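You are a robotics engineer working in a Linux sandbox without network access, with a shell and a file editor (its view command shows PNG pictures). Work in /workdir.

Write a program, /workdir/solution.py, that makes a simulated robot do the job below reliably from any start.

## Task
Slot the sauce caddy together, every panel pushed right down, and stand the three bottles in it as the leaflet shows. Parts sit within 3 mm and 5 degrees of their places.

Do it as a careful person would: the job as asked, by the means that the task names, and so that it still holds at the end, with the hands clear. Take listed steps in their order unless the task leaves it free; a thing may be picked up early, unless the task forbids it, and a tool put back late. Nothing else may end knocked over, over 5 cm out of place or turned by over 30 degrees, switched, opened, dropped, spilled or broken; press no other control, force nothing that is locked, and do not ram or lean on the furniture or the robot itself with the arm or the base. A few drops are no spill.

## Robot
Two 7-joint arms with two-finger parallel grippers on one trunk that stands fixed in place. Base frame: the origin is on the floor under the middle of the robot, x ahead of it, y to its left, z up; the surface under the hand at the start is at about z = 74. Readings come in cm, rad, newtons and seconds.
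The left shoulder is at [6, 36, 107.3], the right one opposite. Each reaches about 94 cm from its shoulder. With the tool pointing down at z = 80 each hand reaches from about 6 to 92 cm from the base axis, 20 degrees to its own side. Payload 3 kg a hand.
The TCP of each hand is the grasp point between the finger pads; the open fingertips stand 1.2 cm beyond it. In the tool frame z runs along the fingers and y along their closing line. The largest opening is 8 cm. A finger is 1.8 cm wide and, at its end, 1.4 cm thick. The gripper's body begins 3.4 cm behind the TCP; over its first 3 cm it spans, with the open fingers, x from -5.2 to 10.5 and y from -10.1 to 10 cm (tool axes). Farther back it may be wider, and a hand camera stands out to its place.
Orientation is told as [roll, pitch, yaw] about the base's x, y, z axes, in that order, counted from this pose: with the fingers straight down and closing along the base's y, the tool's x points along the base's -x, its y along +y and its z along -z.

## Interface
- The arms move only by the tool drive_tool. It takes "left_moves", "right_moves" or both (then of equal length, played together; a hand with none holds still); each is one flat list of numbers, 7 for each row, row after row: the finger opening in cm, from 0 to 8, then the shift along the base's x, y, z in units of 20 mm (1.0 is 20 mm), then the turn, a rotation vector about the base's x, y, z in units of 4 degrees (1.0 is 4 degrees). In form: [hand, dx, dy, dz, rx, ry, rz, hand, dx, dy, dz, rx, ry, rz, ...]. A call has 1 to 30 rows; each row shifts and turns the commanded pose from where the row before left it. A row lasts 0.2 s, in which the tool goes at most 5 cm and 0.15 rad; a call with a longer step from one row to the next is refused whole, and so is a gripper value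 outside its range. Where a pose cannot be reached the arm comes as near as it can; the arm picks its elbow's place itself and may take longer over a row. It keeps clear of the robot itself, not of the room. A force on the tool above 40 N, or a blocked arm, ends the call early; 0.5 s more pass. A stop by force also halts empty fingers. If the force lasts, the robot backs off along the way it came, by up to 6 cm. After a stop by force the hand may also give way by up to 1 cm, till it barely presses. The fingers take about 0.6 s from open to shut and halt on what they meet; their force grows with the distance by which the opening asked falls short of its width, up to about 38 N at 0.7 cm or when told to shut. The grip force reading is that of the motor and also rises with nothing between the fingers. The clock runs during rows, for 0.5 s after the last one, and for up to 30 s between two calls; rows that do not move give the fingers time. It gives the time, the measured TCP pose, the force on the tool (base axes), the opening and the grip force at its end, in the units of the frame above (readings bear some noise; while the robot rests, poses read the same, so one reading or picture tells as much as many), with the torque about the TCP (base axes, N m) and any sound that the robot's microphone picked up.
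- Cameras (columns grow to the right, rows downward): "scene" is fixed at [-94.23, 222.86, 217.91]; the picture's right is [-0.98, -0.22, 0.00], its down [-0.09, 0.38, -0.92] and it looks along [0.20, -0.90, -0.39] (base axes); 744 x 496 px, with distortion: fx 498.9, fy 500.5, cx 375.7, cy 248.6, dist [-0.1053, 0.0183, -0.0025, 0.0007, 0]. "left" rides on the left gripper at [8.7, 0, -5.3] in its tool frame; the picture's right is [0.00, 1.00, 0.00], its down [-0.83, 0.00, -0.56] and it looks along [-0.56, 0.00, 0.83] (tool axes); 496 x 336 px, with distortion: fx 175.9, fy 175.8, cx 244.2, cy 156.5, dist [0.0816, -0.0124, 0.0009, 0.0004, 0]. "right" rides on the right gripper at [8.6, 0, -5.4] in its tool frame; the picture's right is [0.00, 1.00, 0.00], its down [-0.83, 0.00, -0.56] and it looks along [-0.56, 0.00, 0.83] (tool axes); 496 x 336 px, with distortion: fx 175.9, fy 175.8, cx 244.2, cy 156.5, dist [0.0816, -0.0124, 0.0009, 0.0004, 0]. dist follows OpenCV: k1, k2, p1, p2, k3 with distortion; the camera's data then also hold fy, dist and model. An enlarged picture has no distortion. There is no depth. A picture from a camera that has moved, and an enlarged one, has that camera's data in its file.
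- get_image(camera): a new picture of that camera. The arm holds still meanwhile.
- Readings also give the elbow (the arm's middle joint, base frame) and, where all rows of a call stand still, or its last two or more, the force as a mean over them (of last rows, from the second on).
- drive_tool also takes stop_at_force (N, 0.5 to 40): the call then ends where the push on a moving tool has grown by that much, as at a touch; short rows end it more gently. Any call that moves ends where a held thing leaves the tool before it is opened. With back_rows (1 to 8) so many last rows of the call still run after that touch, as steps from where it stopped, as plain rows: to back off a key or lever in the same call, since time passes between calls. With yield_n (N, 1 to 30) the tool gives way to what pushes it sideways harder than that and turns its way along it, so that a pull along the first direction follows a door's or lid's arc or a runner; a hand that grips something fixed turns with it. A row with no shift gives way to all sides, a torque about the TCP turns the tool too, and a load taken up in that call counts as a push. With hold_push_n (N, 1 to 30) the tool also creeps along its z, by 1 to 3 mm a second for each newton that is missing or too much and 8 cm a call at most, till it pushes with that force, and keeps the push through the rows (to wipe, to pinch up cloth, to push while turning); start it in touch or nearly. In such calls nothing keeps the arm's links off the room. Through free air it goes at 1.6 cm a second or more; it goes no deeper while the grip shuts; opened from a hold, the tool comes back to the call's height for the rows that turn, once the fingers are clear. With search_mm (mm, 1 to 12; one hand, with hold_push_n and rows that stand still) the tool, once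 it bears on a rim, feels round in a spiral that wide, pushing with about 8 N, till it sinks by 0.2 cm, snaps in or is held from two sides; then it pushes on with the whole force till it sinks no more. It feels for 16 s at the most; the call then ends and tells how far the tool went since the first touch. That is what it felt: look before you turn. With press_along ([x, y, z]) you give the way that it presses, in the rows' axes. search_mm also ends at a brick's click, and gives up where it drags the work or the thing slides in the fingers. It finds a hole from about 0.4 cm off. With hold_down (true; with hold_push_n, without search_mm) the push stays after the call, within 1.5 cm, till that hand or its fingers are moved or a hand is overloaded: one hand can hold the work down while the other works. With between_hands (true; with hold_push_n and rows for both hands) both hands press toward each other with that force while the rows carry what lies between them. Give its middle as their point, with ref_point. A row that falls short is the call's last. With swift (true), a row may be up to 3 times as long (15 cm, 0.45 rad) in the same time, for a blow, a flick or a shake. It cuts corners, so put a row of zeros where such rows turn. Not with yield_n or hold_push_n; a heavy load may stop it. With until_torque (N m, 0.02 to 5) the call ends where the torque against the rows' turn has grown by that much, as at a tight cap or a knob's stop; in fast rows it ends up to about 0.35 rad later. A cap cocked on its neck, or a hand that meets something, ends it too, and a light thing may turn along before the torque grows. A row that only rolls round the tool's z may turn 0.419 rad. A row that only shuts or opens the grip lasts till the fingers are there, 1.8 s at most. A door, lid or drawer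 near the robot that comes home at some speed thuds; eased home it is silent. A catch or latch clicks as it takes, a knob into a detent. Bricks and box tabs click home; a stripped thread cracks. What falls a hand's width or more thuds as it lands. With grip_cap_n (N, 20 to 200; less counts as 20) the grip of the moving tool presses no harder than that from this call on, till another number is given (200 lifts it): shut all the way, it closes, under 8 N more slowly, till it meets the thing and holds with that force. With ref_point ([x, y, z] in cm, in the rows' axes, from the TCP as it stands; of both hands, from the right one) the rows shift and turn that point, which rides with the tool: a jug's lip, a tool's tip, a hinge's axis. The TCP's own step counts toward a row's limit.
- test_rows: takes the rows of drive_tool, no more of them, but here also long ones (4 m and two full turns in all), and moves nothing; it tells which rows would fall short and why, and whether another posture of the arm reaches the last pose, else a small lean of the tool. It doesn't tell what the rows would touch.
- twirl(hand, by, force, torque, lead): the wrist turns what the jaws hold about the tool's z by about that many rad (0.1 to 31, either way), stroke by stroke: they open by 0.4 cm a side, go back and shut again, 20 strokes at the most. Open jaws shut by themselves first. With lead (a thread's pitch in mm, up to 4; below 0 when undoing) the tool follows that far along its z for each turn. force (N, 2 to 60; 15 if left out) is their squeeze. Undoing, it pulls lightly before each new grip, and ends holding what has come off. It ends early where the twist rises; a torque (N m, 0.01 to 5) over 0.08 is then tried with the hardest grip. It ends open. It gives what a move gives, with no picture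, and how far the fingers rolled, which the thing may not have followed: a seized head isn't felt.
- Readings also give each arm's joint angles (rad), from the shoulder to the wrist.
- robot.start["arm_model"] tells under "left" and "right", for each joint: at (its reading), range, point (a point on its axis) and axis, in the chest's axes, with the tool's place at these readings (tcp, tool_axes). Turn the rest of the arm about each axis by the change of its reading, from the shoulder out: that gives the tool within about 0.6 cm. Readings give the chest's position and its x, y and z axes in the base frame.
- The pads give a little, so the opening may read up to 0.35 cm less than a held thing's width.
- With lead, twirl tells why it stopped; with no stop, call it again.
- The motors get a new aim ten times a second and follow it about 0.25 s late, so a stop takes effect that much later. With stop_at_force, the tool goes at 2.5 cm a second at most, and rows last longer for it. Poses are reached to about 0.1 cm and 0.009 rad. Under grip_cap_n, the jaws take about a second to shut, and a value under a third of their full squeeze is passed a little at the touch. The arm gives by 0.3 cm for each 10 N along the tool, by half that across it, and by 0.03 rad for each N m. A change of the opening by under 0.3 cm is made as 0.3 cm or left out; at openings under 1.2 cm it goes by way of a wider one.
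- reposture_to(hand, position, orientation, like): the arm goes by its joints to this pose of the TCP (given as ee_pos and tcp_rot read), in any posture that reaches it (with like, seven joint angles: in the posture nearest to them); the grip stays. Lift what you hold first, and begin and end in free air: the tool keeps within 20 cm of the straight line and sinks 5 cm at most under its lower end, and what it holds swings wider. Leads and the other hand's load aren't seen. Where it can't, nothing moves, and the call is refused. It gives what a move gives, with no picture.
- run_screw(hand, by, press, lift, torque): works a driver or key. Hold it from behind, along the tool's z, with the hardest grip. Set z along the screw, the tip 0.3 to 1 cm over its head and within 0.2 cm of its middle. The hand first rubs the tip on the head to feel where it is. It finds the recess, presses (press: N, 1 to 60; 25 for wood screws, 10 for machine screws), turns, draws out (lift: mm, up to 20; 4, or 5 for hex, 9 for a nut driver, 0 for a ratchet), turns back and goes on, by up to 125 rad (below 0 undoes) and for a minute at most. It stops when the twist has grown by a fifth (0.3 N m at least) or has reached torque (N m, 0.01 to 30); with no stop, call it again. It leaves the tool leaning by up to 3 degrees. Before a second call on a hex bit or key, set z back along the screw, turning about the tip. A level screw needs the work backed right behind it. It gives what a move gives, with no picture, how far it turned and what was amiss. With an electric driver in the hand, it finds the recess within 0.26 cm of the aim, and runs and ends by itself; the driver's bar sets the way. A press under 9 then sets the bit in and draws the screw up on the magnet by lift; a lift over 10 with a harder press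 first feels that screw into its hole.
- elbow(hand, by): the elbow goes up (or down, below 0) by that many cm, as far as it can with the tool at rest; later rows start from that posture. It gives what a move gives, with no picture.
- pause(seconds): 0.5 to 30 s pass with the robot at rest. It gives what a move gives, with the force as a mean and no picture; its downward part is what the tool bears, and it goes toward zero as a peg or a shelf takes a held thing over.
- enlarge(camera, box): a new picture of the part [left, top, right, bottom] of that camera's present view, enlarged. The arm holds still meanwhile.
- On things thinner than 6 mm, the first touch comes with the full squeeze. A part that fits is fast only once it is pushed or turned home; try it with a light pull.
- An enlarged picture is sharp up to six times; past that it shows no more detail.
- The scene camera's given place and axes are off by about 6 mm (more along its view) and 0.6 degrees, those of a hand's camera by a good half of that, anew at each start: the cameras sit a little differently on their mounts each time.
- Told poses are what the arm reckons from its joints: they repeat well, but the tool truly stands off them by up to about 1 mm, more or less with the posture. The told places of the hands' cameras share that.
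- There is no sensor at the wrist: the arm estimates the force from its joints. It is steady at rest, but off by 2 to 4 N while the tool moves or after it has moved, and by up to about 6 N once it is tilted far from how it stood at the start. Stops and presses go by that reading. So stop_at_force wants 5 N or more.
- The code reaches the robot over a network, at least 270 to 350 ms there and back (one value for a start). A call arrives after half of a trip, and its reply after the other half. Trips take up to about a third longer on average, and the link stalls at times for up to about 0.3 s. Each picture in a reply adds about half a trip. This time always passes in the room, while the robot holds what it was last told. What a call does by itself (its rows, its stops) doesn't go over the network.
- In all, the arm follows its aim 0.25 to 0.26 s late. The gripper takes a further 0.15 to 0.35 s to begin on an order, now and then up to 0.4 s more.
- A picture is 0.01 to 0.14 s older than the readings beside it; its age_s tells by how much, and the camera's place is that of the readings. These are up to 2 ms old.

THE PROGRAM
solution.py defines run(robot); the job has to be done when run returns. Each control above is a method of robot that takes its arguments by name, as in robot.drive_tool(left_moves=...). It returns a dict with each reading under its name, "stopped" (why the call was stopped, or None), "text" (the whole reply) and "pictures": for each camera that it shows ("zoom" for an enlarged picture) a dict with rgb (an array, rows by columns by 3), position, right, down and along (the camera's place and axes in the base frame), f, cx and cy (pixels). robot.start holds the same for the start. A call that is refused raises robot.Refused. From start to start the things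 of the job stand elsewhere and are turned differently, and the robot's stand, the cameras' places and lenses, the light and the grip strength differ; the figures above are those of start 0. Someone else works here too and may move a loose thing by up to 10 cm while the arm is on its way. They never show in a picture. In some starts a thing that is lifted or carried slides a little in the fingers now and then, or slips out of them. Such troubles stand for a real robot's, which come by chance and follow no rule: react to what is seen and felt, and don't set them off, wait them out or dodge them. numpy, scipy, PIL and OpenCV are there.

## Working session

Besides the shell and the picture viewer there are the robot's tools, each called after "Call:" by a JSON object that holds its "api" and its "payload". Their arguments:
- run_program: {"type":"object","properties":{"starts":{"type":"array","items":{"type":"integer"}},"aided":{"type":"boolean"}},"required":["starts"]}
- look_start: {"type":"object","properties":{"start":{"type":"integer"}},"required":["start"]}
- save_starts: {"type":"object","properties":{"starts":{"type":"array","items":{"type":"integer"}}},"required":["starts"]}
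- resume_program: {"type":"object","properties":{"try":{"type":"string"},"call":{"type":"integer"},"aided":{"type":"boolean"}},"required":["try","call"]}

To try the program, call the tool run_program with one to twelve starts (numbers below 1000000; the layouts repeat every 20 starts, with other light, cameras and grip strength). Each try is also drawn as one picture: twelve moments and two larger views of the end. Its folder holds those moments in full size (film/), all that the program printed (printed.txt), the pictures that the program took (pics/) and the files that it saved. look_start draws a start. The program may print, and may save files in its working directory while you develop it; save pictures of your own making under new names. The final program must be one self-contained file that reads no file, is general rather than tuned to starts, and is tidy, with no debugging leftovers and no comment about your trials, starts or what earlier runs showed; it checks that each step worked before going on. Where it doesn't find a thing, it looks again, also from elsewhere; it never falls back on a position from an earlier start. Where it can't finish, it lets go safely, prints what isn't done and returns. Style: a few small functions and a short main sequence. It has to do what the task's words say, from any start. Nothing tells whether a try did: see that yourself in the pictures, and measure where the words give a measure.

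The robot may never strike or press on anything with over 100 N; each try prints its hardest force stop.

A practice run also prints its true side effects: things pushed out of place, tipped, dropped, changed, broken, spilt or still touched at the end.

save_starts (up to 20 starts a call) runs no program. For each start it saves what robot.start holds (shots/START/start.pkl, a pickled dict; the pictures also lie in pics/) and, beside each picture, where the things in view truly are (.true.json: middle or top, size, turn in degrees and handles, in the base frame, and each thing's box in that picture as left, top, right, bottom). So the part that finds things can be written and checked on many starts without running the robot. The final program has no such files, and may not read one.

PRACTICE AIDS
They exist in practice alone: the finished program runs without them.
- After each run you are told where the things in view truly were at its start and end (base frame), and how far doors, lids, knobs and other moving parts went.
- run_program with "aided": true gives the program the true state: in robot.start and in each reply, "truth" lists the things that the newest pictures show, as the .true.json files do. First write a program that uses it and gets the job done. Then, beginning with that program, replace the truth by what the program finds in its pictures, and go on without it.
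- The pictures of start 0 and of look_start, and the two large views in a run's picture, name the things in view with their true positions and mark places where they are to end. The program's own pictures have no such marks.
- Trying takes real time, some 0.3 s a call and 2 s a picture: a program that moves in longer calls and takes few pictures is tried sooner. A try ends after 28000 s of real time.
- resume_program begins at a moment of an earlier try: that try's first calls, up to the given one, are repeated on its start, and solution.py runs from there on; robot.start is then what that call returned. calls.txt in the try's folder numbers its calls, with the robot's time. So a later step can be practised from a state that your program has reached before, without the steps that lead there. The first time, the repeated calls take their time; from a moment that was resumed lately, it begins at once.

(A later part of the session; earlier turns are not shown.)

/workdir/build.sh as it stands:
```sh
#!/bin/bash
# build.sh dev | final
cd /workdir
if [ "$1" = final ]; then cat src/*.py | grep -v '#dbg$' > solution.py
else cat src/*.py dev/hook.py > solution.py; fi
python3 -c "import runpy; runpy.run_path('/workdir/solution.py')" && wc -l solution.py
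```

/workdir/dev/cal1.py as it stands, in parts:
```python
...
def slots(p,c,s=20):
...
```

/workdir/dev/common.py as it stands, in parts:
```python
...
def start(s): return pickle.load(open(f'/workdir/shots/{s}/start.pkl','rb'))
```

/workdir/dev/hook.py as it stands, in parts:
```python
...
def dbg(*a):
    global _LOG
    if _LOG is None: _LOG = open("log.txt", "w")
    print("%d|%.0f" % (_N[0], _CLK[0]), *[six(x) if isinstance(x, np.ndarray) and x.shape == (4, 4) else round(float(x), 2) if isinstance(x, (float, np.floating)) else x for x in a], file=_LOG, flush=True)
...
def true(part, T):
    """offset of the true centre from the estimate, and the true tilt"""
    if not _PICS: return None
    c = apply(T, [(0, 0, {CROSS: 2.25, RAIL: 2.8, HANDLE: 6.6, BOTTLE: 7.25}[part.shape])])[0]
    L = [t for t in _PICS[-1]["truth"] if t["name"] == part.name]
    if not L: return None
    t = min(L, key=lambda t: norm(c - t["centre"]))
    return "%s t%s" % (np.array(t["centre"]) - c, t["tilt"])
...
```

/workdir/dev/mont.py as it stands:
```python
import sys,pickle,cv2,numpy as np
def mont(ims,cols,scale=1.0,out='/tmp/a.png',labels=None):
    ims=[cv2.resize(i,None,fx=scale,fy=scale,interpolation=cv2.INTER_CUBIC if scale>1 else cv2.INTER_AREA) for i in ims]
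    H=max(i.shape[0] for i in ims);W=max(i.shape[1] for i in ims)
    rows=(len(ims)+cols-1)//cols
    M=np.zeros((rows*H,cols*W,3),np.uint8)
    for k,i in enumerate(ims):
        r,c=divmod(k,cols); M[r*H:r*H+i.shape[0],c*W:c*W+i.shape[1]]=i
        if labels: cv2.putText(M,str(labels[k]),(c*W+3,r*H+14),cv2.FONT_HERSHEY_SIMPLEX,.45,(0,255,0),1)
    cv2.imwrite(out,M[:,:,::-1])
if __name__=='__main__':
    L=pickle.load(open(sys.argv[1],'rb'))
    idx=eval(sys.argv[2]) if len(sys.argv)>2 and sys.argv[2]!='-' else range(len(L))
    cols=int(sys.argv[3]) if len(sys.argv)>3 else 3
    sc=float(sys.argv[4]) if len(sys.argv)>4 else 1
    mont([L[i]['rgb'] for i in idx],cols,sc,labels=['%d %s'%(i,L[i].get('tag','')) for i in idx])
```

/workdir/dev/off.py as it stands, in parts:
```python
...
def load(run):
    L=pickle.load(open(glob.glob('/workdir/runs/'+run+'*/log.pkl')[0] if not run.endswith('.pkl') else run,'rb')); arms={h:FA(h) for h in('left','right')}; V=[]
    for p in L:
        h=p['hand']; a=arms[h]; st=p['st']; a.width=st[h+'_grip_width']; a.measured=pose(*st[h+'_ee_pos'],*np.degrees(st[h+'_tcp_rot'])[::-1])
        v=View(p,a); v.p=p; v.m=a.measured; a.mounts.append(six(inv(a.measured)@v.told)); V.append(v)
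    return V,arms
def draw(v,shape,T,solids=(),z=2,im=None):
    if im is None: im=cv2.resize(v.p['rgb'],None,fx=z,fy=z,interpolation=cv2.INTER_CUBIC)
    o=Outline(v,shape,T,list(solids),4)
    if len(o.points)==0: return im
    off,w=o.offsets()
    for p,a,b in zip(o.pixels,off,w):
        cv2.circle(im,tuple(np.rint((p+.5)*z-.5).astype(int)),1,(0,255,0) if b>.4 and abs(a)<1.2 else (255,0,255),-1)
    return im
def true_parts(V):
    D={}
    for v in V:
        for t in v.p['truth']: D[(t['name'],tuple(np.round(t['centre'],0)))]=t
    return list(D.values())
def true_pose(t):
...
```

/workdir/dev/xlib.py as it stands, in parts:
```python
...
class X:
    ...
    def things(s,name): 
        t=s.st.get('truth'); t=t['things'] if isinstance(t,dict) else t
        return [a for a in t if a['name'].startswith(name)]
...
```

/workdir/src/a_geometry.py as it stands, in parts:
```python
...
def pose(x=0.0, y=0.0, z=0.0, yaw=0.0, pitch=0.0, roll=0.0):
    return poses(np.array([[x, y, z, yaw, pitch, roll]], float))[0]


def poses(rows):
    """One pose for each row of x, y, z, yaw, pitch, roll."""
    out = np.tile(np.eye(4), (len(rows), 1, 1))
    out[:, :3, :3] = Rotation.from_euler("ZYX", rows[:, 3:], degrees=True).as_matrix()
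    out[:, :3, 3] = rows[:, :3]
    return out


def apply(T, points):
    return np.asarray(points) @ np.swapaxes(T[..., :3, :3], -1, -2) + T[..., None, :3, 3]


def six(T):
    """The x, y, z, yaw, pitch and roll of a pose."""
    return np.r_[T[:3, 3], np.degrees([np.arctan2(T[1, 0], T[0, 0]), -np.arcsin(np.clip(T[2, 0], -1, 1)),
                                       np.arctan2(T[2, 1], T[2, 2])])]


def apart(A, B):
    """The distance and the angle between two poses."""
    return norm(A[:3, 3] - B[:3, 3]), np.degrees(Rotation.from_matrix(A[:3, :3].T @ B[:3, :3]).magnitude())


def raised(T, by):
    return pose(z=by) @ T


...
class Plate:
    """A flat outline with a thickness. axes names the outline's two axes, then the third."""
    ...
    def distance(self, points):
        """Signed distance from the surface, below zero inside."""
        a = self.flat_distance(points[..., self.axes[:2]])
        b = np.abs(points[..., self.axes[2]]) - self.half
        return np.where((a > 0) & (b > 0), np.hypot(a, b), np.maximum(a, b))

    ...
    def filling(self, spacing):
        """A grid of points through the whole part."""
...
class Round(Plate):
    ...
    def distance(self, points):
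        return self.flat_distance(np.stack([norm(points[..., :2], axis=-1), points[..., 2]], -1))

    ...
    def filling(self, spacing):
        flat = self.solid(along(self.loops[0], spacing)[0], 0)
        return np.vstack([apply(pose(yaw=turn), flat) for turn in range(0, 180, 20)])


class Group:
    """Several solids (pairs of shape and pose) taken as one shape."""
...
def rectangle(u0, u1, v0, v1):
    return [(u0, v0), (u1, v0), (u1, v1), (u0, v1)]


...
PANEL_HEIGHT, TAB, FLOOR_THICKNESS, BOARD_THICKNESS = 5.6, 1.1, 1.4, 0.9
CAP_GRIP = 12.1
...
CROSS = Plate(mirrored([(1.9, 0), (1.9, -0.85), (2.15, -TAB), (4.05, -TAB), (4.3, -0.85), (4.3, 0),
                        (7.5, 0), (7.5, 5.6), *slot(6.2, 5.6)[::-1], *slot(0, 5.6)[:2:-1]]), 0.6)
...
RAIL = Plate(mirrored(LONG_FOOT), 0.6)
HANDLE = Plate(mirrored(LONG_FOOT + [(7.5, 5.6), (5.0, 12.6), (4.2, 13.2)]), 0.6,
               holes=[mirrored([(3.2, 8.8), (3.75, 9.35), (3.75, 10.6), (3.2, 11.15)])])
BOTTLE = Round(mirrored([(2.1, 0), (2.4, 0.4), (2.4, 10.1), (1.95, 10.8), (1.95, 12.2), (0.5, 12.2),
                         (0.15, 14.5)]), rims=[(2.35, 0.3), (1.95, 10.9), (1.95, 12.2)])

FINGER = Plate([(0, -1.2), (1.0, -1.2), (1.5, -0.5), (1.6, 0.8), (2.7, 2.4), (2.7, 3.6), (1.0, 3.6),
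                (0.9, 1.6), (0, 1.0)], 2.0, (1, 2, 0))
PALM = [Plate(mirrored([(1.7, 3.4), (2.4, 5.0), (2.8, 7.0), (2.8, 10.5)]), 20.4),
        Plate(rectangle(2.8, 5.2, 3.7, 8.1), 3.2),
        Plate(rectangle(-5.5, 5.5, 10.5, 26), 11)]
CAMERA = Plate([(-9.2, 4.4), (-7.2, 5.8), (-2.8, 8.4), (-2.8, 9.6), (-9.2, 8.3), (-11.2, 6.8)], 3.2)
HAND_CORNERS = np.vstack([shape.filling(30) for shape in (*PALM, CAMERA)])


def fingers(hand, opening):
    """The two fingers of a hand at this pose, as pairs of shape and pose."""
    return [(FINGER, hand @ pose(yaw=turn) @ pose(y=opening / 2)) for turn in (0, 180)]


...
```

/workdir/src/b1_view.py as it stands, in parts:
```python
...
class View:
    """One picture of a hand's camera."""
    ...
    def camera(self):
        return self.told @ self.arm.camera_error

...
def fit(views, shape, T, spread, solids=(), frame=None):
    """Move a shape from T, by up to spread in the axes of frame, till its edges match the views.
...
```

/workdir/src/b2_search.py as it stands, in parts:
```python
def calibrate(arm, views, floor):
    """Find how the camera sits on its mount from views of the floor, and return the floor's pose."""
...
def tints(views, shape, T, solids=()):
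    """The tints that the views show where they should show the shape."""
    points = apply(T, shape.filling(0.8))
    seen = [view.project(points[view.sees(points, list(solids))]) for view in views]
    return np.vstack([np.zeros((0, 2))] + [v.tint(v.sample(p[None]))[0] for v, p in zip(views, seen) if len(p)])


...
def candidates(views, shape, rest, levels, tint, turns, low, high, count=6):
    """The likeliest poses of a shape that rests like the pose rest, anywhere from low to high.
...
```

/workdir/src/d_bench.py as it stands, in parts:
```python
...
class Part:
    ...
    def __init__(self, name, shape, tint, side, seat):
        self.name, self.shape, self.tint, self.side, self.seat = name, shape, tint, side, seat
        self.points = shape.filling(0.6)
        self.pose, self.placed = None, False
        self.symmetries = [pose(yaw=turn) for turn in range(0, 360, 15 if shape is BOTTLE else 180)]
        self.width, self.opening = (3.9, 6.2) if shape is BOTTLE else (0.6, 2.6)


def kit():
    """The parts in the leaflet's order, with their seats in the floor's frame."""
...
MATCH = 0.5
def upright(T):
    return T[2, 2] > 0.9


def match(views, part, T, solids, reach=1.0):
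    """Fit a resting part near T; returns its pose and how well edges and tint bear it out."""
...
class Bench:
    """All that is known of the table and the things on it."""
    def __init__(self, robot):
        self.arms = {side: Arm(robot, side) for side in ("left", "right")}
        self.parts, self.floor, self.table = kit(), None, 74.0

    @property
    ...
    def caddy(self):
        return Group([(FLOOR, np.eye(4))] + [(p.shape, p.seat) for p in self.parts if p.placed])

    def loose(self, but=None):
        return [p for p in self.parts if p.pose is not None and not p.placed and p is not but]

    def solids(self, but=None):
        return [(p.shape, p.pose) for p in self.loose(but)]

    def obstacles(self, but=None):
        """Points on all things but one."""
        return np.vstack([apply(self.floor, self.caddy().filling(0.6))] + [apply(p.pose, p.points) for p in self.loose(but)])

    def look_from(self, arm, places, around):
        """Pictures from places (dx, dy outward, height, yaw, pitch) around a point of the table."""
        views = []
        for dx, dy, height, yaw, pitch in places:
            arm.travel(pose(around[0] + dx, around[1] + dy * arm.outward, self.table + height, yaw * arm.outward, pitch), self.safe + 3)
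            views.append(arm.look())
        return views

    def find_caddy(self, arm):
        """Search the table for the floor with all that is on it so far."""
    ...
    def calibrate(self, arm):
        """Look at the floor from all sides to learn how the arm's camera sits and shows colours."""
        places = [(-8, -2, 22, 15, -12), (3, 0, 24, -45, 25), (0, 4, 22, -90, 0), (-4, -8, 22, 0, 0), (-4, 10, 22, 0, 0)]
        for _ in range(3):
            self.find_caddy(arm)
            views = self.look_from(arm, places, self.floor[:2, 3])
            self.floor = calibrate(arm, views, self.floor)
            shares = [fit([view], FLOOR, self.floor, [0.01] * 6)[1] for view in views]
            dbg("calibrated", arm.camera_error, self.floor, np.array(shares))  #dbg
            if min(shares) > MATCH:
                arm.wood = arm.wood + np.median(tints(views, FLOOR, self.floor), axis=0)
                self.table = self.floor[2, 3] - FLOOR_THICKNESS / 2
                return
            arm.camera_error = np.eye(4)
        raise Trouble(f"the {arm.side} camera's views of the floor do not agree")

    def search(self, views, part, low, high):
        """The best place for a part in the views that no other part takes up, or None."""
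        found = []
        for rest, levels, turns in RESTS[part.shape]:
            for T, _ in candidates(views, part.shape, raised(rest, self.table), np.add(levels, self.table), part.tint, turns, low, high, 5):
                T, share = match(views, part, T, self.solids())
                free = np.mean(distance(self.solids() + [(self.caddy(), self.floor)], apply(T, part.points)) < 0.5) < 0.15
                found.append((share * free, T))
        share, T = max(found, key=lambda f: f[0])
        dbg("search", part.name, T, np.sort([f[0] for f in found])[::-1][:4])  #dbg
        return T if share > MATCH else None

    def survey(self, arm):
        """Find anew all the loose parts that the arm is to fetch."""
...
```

```bash
cd /workdir; cat > dev/t4.py <<'E'
from off import *
LEAF=Plate(rectangle(-21,21,0,29.7),0.3)
ims=[]
for run in sys.argv[1:]:
    V,arms=load(run); T=true_parts(V)
    F=[true_pose(t)[1] for t in T if t['name']=='caddy floor'][0]
    t=[t for t in T if 'leaflet' in t['name']][0]
    for h,vs in(('right',V[2:7]),('left',V[9:14])): calibrate(arms[h],vs,F)
    P=pose(*t['centre'][:2],74,t['yaw'])@pose(y=-9.65,roll=-26.8)
    Q,q=fit(V,LEAF,P,(1,1,.5,2,0,4)); print(six(P),six(Q),q, np.median(tints(V,LEAF,Q),axis=0))
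    for vs in (V[1:7],V[8:14],V[1:7]+V[8:14]):
        t0=time.time(); x,y=F[:2,3]
        C=candidates(vs,LEAF,pose(z=74,roll=-26.8),[74.2,100.3],(-.14,.2),range(-120,-60,2),(x+5,y-25),(x+35,y+25),5)
        out=[]
        for R,s in C:
            R,q=fit(vs,LEAF,R,(1.5,1,.1,2,0,1)); out.append('%s s%.2f q%.2f'%(six(R)[[0,1,3]].round(1),s,q))
        print('   %.1f'%(time.time()-t0),' | '.join(out))
    ims+=[draw(V[i],LEAF,Q,z=1) for i in(1,4,8,11)]
mont(ims,4,.9)
E
cd dev; python3 t4.py 012_start0 012_start4 012_start16
```

```text
[ 81.72  -5.72  74.   -97.    -0.   -26.8 ] [ 82.02  -5.47  74.12 -97.34  -0.19 -28.73] 0.7745999831475975 [-0.1   0.18]
   3.8 [ 81.8  -5.7 -97.3] s0.34 q0.86 | [ 84.6  14.9 -97.9] s0.17 q0.58 | [ 84.7  15.4 -97.8] s0.15 q0.55 | [ 85.3  18.2 -98.7] s0.14 q0.45 | [ 80.1 -19.8 -97.2] s0.14 q0.51
   3.3 [ 81.9  -5.4 -96.8] s0.34 q0.91 | [ 82.5  -1.3 -96.6] s0.32 q0.72 | [ 83.9   9.4 -96.7] s0.25 q0.60 | [  88.2   18.7 -109.2] s0.10 q0.34 | [  90.3   25.4 -111.7] s0.09 q0.43
   5.5 [ 82.   -5.4 -97.4] s0.35 q0.76 | [ 82.   -5.4 -97.4] s0.34 q0.76 | [ 82.5  -0.8 -97.2] s0.33 q0.65 | [ 83.2   4.9 -96.9] s0.28 q0.64 | [ 83.2   4.9 -97.1] s0.28 q0.64
[ 74.56 -11.69  74.   -93.    -0.   -26.8 ] [ 74.72 -11.75  74.31 -92.97   0.03 -28.59] 0.8111398897771317 [-0.16  0.2 ]
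   3.4 [ 74.7 -11.5 -93.3] s0.40 q0.83 | [ 74.6 -13.2 -93.4] s0.36 q0.67 | [ 63.1   2.8 -90. ] s0.19 q0.34 | [ 62.2 -10.5 -90.4] s0.16 q0.48 | [ 65.7 -31.4 -95. ] s0.14 q0.38
   3.4 [ 75.1  -6.5 -94.1] s0.38 q0.63 | [ 74.7 -11.8 -93.3] s0.38 q0.89 | [ 59.1   3.6 -91.2] s0.29 q0.25 | [ 63.3   2.7 -90. ] s0.28 q0.38 | [ 62.  -11.8 -91. ] s0.21 q0.45
   5.8 [ 74.8 -11.8 -93.1] s0.43 q0.79 | [ 63.2   2.7 -90. ] s0.27 q0.37 | [ 58.7  11.2 -89.6] s0.24 q0.20 | [ 58.5  12.3 -88.4] s0.23 q0.17 | [ 58.8   3.9 -90.2] s0.22 q0.21
[ 65.55 -13.33  74.   -91.    -0.   -26.8 ] [ 65.72 -13.29  74.37 -90.68   0.17 -29.91] 0.8333608214976047 [-0.13  0.18]
   3.7 [ 57.1  -8.3 -90.3] s0.61 q0.28 | [ 65.7 -13.2 -90.8] s0.52 q0.87 | [ 59.4 -25.5 -89.4] s0.36 q0.40 | [ 59.6 -34.1 -90.1] s0.35 q0.46 | [ 59.1 -26.6 -85.5] s0.35 q0.27
   4.0 [ 58.2  -0.7 -89.1] s0.51 q0.28 | [ 65.8 -13.3 -90.8] s0.45 q0.87 | [ 65.8 -17.4 -90.9] s0.43 q0.58 | [ 58.5 -19.1 -84.5] s0.28 q0.27 | [ 59.3 -24.3 -88.4] s0.28 q0.37
   5.8 [ 56.8  -7.4 -88.6] s0.54 q0.26 | [ 57.3  -9.  -87.9] s0.54 q0.27 | [ 65.8 -13.3 -90.8] s0.51 q0.86 | [ 56.5  10.9 -88.6] s0.44 q0.26 | [ 59.4 -25.7 -89.4] s0.36 q0.38
```

View /tmp/a.png

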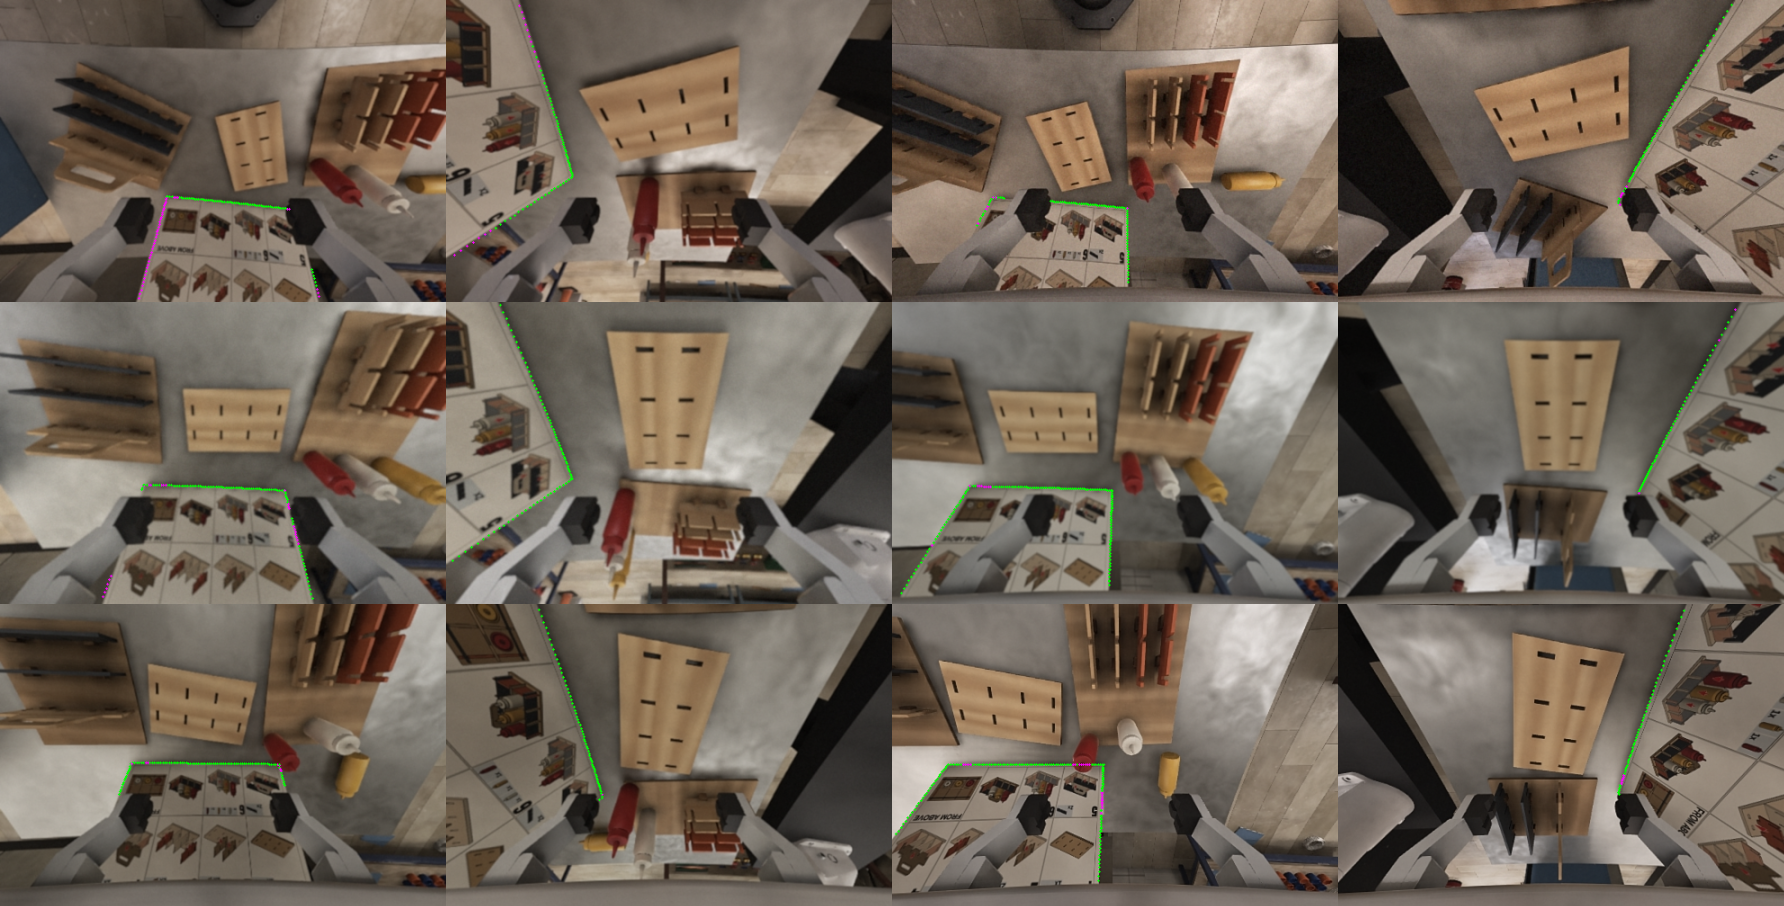

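```bash
cd /workdir; python3 - <<'E'
p='/workdir/src/a_geometry.py'; s=open(p).read()
s=s.replace('''
FINGER = Plate''','''LEAFLET = Plate(rectangle(-21, 21, 0, 30), 0.3)

FINGER = Plate''',1)
s=s.replace("HAND_CORNERS = np.vstack([shape.filling(30) for shape in (*PALM, CAMERA)])","HAND_CORNERS = np.vstack([shape.filling(30) for shape in (*PALM, CAMERA)])\nFINGERTIPS = np.array([(x, y, -1.2) for x in (-1, 1) for y in (-5, 5)])")
open(p,'w').write(s)
E
cat > src/c_arm.py <<'E'
# ---------------------------------------------------------------- the arms

class Trouble(Exception):
    """A step did not work."""


class Arm:
    """One arm: where it was told to go, where it is, what it holds, and its camera."""

    LENGTH = 71.0

    def __init__(self, robot, side):
        self.robot, self.side, self.outward = robot, side, 1 if side == "left" else -1
        self.shoulder = np.add(robot.start["chest position"], (6, 36 * self.outward, 0))
        self.note(robot.start)
        self.aim, self.opening = self.measured, 8.0
        self.part = self.held = None
        self.camera_error, self.mounts, self.wood = np.eye(4), [], np.array([0.2, -0.28])

    @property
    def mount(self):
        return pose(*np.median(self.mounts, axis=0))

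    def note(self, reply):
        self.measured = pose(*reply[self.side + "_ee_pos"], *np.degrees(reply[self.side + "_tcp_rot"])[::-1])
        self.width = reply[self.side + "_grip_width"]

    def stretch(self, hand):
        """How far the wrist has to be from the shoulder for this pose of the hand."""
        x, y, z = apply(inv(hand), [self.shoulder])[0]
        return np.hypot(np.hypot(x, y) - 8.8, z - 20.7)

    def unwound(self, hand):
        """The pose as six numbers, with its yaw in the wrist's range."""
        values, middle = six(hand), -60 * self.outward
        values[3] = (values[3] - middle + 180) % 360 - 180 + middle
        return values

    def rows(self, goals, step, turn):
        """The rows that lead from the present aim through the goals."""
        stops, way = [self.unwound(T) for T in (self.aim, *goals)], [self.unwound(self.aim)]
        for a, b in zip(stops, stops[1:]):
            count = max(1, norm(b[:3] - a[:3]) / step, np.abs(b[3:] - a[3:]).sum() / turn)
            way += list(np.linspace(a, b, int(np.ceil(count)) + 1)[1:])
        way = poses(np.array(way))
        turns = Rotation.from_matrix(way[1:, :3, :3] @ inv(way[:-1, :3, :3])).as_rotvec(degrees=True)
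        return np.c_[np.full(len(turns), self.opening), np.diff(way[:, :3, 3], axis=0) / 2, turns / 4]

    def reaches(self, *goals):
        reply = self.robot.test_rows(**{self.side + "_moves": self.rows(goals, 40, 60).ravel().tolist()})
        return "every row is in reach" in reply

    def drive(self, *goals, step=3.5, **options):
        """Go through the goals, and tell whether nothing stopped the hand."""
        rows = self.rows(goals, step, 8)
        for first in range(0, len(rows), 30):
            reply = self.robot.drive_tool(**{self.side + "_moves": rows[first:first + 30].ravel().tolist()}, **options)
            self.note(reply)
            if reply["stopped"]:
                self.aim = self.measured
                return False
        self.aim = goals[-1]
        return True

    def go(self, *goals, **options):
        """Go through free air, and make up for an end that falls wide."""
        for _ in range(4):
            if not self.drive(*goals, **options):
                raise Trouble(f"the {self.side} hand was stopped on its way")
            shift, turn = apart(self.measured, goals[-1])
            if shift < 0.2 and turn < 0.7:
                return
            self.aim, goals = self.measured, goals[-1:]
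        raise Trouble(f"the {self.side} hand does not get where it should")

    def above(self, hand, height):
        """This pose, raised if need be till the hand and what it holds are above the height."""
        points = [HAND_CORNERS, FINGERTIPS] + ([apply(self.held, self.part.points)] if self.part else [])
        return raised(hand, max(0, height - apply(hand, np.vstack(points))[:, 2].min()))

    def travel(self, goal, height):
        """Go up to the height, across, and down to the goal."""
        ends = [self.above(T, height) for T in (self.aim, goal)]
        if apart(*ends)[1] > 20:
            ends = [raised(T, max(end[2, 3] for end in ends) - T[2, 3]) for T in ends]
        self.go(*ends, goal)

    def grip(self, opening):
        self.opening = opening
        self.drive(*[self.aim] * 4)

    def look(self):
        view = View(self.robot.get_image(camera=self.side)["pictures"][self.side], self)
        self.mounts.append(six(inv(self.measured) @ view.told))
        return view


E
python3 - <<'E'
p='/workdir/src/d_bench.py'; s=open(p).read()
s=s.replace('''        self.parts, self.floor, self.table = kit(), None, 74.0
''','''        self.parts, self.floor, self.leaflet, self.table = kit(), None, [], 74.0
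''')
s=s.replace('''        return np.vstack([apply(self.floor, self.caddy().filling(0.6))] + [apply(p.pose, p.points) for p in self.loose(but)])
''','''        return Group(self.solids(but) + self.leaflet + [(self.caddy(), self.floor)]).filling(0.6)

    def use(self, arm):
        """Get the other arm out of this one's way."""
        other = self.arms["left" if arm.side == "right" else "right"]
        parked = pose(36, 50 * other.outward, self.table + 34)
        if apart(other.aim, parked)[0] > 1:
            other.travel(parked, self.safe)
        return arm
''')
s=s.replace('''        views = []
        for dx, dy, height, yaw, pitch in places:
            arm.travel(pose(around[0] + dx, around[1] + dy * arm.outward, self.table + height, yaw * arm.outward, pitch), self.safe + 3)
''','''        views = []
        for dx, dy, height, yaw, pitch in places:
            hand = pose(around[0] + dx, around[1] + dy * arm.outward, self.table + height, yaw * arm.outward, pitch)
            while arm.stretch(hand) > arm.LENGTH - 3:
                hand = pose(*0.02 * (arm.shoulder - hand[:3, 3])) @ hand
            self.use(arm).travel(arm.above(hand, self.safe), self.safe)
''')
s=s.replace("places = [(-8, -2, 22, 15, -12), (3, 0, 24, -45, 25), (0, 4, 22, -90, 0),","places = [(-10, -2, 22, 15, -18), (1, 0, 24, -45, 15), (0, 4, 22, -90, 0),")
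s=s.replace('''                self.table = self.floor[2, 3] - FLOOR_THICKNESS / 2
                return
''','''                self.table = self.floor[2, 3] - FLOOR_THICKNESS / 2
                return views
''')
s=s.replace('''    def search(self''','''    def find_leaflet(self, views):
        """Note where the leaflet stands behind the floor, for the hands to keep off it."""
        x, y = self.floor[:2, 3]
        found = candidates(views, LEAFLET, pose(z=self.table + 0.2, roll=-29), np.add([0.3, 4, 8], self.table),
                           (-0.13, 0.19), range(-120, -60, 2), (x + 5, y - 25), (x + 40, y + 25))
        T, share = max((fit(views, LEAFLET, T, (1.5, 1, 0.1, 2, 0, 1)) for T, _ in found), key=lambda f: f[1])
        dbg("leaflet", T, share)  #dbg
        if share > MATCH:
            self.leaflet = [(LEAFLET, T)]

    def search(self''')
open(p,'w').write(s)
E
cat > src/e_work.py <<'E'
# ---------------------------------------------------------------- choosing a grip

def grips(part):
    """Poses of the hand in the part's frame, each with how much it is disliked."""
    if part.shape is BOTTLE and not upright(part.pose):
        return [(pose(z=CAP_GRIP - 0.15, pitch=lean), 0) for lean in (-45, -55, -35, 60)]
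    offsets, height, leans = {BOTTLE: ([0], CAP_GRIP, [0, -15, -30]),
                              CROSS: ([0, -2, 2, -3.1, 3.1, -4.4, 4.4], 4.3, [0, -12, 12]),
                              HANDLE: ([0, -2, 2], 12.2, [0, -15]),
                              RAIL: ([-8.3], 4.7, [-15])}[part.shape]
    return [(pose(x, 0, height, pitch=lean), abs(x) / 6) for x in offsets for lean in leans]


def clearance(bench, hand, opening, points):
    """How far the hand stays from the points and the table on its way down to this pose.

    The fingers, which have to come close, count for more than their distance.
    """
    points = points[norm(points - hand[:3, 3], axis=1) < 20]
    points = np.vstack([points - (0, 0, drop) for drop in (0, 3, 6)] + [[(0, 0, 0)]])
    body = distance([(shape, hand) for shape in (*PALM, CAMERA)], points).min()
    return min(body, distance(fingers(hand, opening), points).min() + 1, apply(hand, HAND_CORNERS)[:, 2].min() - bench.table)


def strain(bench, arm, hand, opening, points):
    """How awkward a pose of the hand is: twisted, stretched, leaning or close to things."""
    x, y, _, yaw, pitch, roll = arm.unwound(hand)
    twist = yaw - np.degrees(np.arctan2(y - arm.shoulder[1], x - arm.shoulder[0])) + 25 * arm.outward
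    stretch = max(arm.stretch(hand), arm.stretch(raised(hand, 17)))
    if abs(roll) > 8 or abs(twist) > 160 or stretch > arm.LENGTH:
        return np.inf
    room = clearance(bench, hand, opening, points)
    if room < 0.4:
        return np.inf
    return (twist / 100) ** 2 + (pitch / 25) ** 2 + (max(0, stretch - 60) / 8) ** 2 + 4 * max(0, 2 - room) ** 2


def plan(bench, part, targets):
    """Choose the arm, its grip on a part and which of the targets to set it down at."""
    points, options = bench.obstacles(part), []
    sources = [part.pose @ S for S in part.symmetries]
    for arm, (grip, dislike) in itertools.product(bench.arms.values(), grips(part)):
        picks = [(strain(bench, arm, T @ grip, part.opening, points), T) for T in sources]
        drops = [(strain(bench, arm, raised(T @ grip, part.short), part.width + 1.2, points), T) for T in targets]
        picks, drops = (sorted(ends, key=lambda end: end[0])[:3] for ends in (picks, drops))
        options += [(a + b + dislike + (arm.side != part.side), arm, grip, source, target)
                    for a, source in picks for b, target in drops if a + b < np.inf]
    for cost, arm, grip, source, target in sorted(options, key=lambda option: option[0])[:15]:
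        if arm.reaches(*[raised(T @ grip, by) for T in (source, target) for by in (17, 0, 17)]):
            part.pose = source
            dbg("plan", part.name, arm.side, cost, "grip", grip, "pick", source @ grip, "place", target @ grip)  #dbg
            return bench.use(arm), grip, target
    raise Trouble(f"no grip on the {part.name} leaves the hand room")


# ---------------------------------------------------------------- the steps

def pick(bench, arm, part, grip):
    """Check from above that the part is still there, grip it and lift it."""
    arm.opening, views = part.opening, []
    arm.travel(arm.above(raised(part.pose @ grip, 10), bench.safe), bench.safe)
    for height in (4.2, 0):
        views.append(arm.look())
        T, share = match(views, part, part.pose, bench.solids(part))
        dbg("  pick view", T, share, "true", true(part, T))  #dbg
        if share < MATCH:
            raise Trouble(f"the {part.name} is no longer where it was")
        part.pose = T
        if height:
            arm.go(raised(T @ grip, height))
    if not arm.drive(raised(part.pose @ grip, 3), part.pose @ grip, step=1, stop_at_force=8):
        raise Trouble(f"the hand met something on its way to the {part.name}")
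    arm.grip(0)
    if abs(arm.width - part.width) > 0.35:
        raise Trouble(f"the fingers did not close on the {part.name}")
    arm.part, arm.held, part.pose = part, inv(grip), None
    arm.go(raised(arm.aim, 3), step=1.5)


def measure_hold(arm, view):
    """Find how the held part lies in the fingers."""
    part = arm.part
    if abs(arm.width - part.width) > 0.35:
        raise Trouble(f"the {part.name} slipped out of the fingers")
    T, share = fit([view], part.shape, view.hand @ arm.held, (0.8, 0.1, 0.8, 0.6, 8, 0.1), frame=view.hand)
    arm.held = inv(view.hand) @ T
    dbg("  held", arm.held, share, "true", true(part, T))  #dbg


def inspect(bench, arm):
    """Measure, in one picture, how the part lies in the fingers and where the caddy stands."""
    view = arm.look()
    measure_hold(arm, view)
    floor, share = fit([view], bench.caddy(), bench.floor, (0.8, 0.8, 0.05, 3, 0, 0), bench.solids() + [(arm.part.shape, view.hand @ arm.held)])
    dbg("  floor", floor, share)  #dbg
    if share < MATCH:
        raise Trouble("the caddy is no longer where it was")
    bench.floor = floor


def lower(arm, height, force):
    """Go straight down till the hand is at the height or bears on something; returns what is left."""
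    arm.drive(raised(arm.aim, height - arm.aim[2, 3]), step=0.4, stop_at_force=force)
    return arm.measured[2, 3] - height


def sweep(arm, reach):
    """Press the part on lightly and move it from side to side, for it to drop into its slots."""
    pressed = raised(arm.aim, -0.3)
    arm.drive(*[pressed @ pose(y=side * reach) for side in (0, 1, -1, 0)], step=0.07)


def insert(bench, arm, seat):
    """Carry the held part to its seat (in the floor's frame) and push it in."""
    part = arm.part
    entry = TAB if part.shape is CROSS else PANEL_HEIGHT
    arm.travel(arm.above(bench.floor @ seat @ inv(arm.held), bench.safe), bench.safe)
    inspect(bench, arm)
    for _ in range(5):
        arm.go(raised(bench.floor @ seat @ inv(arm.held), entry + 1.5))
        inspect(bench, arm)
        hand = bench.floor @ seat @ inv(arm.held)
        arm.go(raised(hand, entry + 0.5))
        dbg("  aim", hand, "off", inv(bench.floor @ seat) @ arm.measured @ arm.held)  #dbg
        height = hand[2, 3] + (part.short or -0.5)
        left = lower(arm, height, 7)
        for reach in (0.2, 0.4):
            if left > 0.9:
                sweep(arm, reach)
                left = lower(arm, height, 9)
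        dbg("  left", left)  #dbg
        if left < 0.9:
            return
    raise Trouble(f"the {part.name} does not go in")


def release(arm):
    """Open the fingers a little and draw them back."""
    arm.grip(arm.width + 1.2)
    arm.part = None
    arm.go(arm.aim @ pose(z=4), step=1.5)


def press(bench, arm, part):
    """Push a seated panel right down with shut fingers; tells how far it still stands proud."""
    xs, top = {CROSS: ([3.1, -3.1], PANEL_HEIGHT), HANDLE: ([0], 13.2), RAIL: ([10.2, -10.2], PANEL_HEIGHT)}[part.shape]
    points, proud = bench.obstacles(), []
    arm.grip(0)
    for x in xs:
        hands = [bench.floor @ part.seat @ pose(x, 0, top + 1.2, yaw) for yaw in (0, 90, 180, 270)]
        cost, hand = min(((strain(bench, arm, raised(T, 0.3), 0, points) + apart(T, arm.aim)[1] / 60, T) for T in hands), key=lambda c: c[0])
        if cost == np.inf:
            continue
        near = part.shape is CROSS and apart(hand, arm.aim)[1] < 15
        arm.travel(raised(hand, 2), hand[2, 3] if near else bench.safe)
        proud.append(lower(arm, hand[2, 3] - 1.2, 15) - 1.2)
        arm.go(raised(hand, 2))
    dbg("  proud", np.array(proud))  #dbg


def stand_up(bench, part):
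    """Stand a lying bottle up where its middle lay."""
    x, y, z = apply(part.pose, [(0, 0, 6)])[0]
    arm, grip, target = plan(bench, part, [pose(x, y, z - 2.4) @ S for S in part.symmetries])
    pick(bench, arm, part, grip)
    arm.travel(arm.above(target @ grip, bench.safe), bench.safe)
    measure_hold(arm, arm.look())
    arm.go(raised(target @ inv(arm.held), 2))
    lower(arm, arm.aim[2, 3] - 3, 6)
    part.pose = arm.measured @ arm.held
    release(arm)


def place(bench, part):
    if part.pose is None:
        raise Trouble(f"the {part.name} is not to be seen")
    if part.shape is BOTTLE and not upright(part.pose):
        stand_up(bench, part)
    turns = [pose(yaw=turn) for turn in (0, 180, 90, 270)] if part.shape is BOTTLE else part.symmetries
    arm, grip, target = plan(bench, part, [bench.floor @ part.seat @ S for S in turns])
    seat = inv(bench.floor) @ target
    pick(bench, arm, part, grip)
    insert(bench, arm, seat)
    release(arm)
    part.placed = True
    if part.shape is not BOTTLE:
        press(bench, arm, part)


def run(robot):
    bench = Bench(robot)
    for side in ("right", "left"):
        views = bench.calibrate(bench.arms[side])
        if not bench.leaflet:
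            bench.find_leaflet(views)
        bench.survey(bench.arms[side])
    for part in bench.parts:
        dbg("=====", part.name)  #dbg
        for attempt in range(3):
            try:
                place(bench, part)
                break
            except Trouble as trouble:
                print(trouble)
                dbg("TROUBLE", trouble)  #dbg
                for arm in bench.arms.values():
                    if arm.part:
                        arm.look()
                        return
                arm = bench.arms[part.side]
                bench.find_caddy(arm)
                bench.survey(arm)
        else:
            break
    for arm in bench.arms.values():
        bench.use(arm)
E
python3 - <<'E'
p='/workdir/src/d_bench.py'; s=open(p).read()
s=s.replace('''else (0.6, 2.6)
''','''else (0.6, 2.6)
        self.short = 1.2 * (shape is RAIL)
''')
open(p,'w').write(s)
E
./build.sh dev
```

```text
954 solution.py
```

Call:
{"api": "run_program", "payload": {"starts": [3], "aided": true}}

```text
start 3: the program ran to its end; ended at 644 s after 313 calls; force stops 0; side effects: none; picture: runs/014_start3/film.png
truly, at the start (base frame, cm): caddy floor middle [65.6, -1.9, 74.7], turned -90.0 degrees; end panel middle [51.3, 33.7, 78.2], turned -90.0 degrees; divider panel middle [51.3, 24.5, 78.2], turned -90.0 degrees; divider panel middle [51.2, 19.9, 78.2], turned -90.0 degrees; end panel middle [51.3, 29.1, 78.2], turned -90.0 degrees; side rail middle [51.6, -31.2, 77.7], turned -90.0 degrees; side rail middle [57.6, -31.2, 77.7], turned -90.0 degrees; handle panel middle [65.6, -31.1, 81.5], turned -90.0 degrees; ketchup bottle middle [68.7, 19.2, 82.1], turned -90.0 degrees; mustard bottle middle [65.2, 48.4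, 76.4], turned 2.0 degrees; mayonnaise bottle middle [68.8, 26.7, 82.1], turned -90.0 degrees; caddy rail board middle [61.6, -31.2, 75.2], turned -90.0 degrees; caddy divider board middle [57.8, 26.8, 75.4], turned -90.0 degrees; sauce caddy leaflet middle [90.0, -7.1, 87.3], turned -87.0 degrees
truly, at the end (base frame, cm): caddy floor middle [65.5, -1.9, 74.7], turned -90.0 degrees; end panel middle [65.5, -12.1, 77.6], turned -90.0 degrees; divider panel middle [65.5, 1.5, 77.6], turned -90.0 degrees; divider panel middle [65.5, -5.3, 77.6], turned -90.0 degrees; end panel middle [65.6, 8.3, 77.6], turned -90.0 degrees; side rail middle [71.7, -1.9, 78.2], turned -90.0 degrees; side rail middle [59.3, -1.9, 78.2], turned -90.0 degrees; handle panel middle [65.5, -1.9, 82.0], turned -90.0 degrees; ketchup bottle middle [62.4, 5.1, 82.6], turned -45.0 degrees; mustard bottle middle [62.3, -1.9, 82.6], turned -25.0 degrees; mayonnaise bottle middle [62.5, -8.6, 82.6], turned -150.0 degrees
no grip on the ketchup bottle leaves the hand room
```

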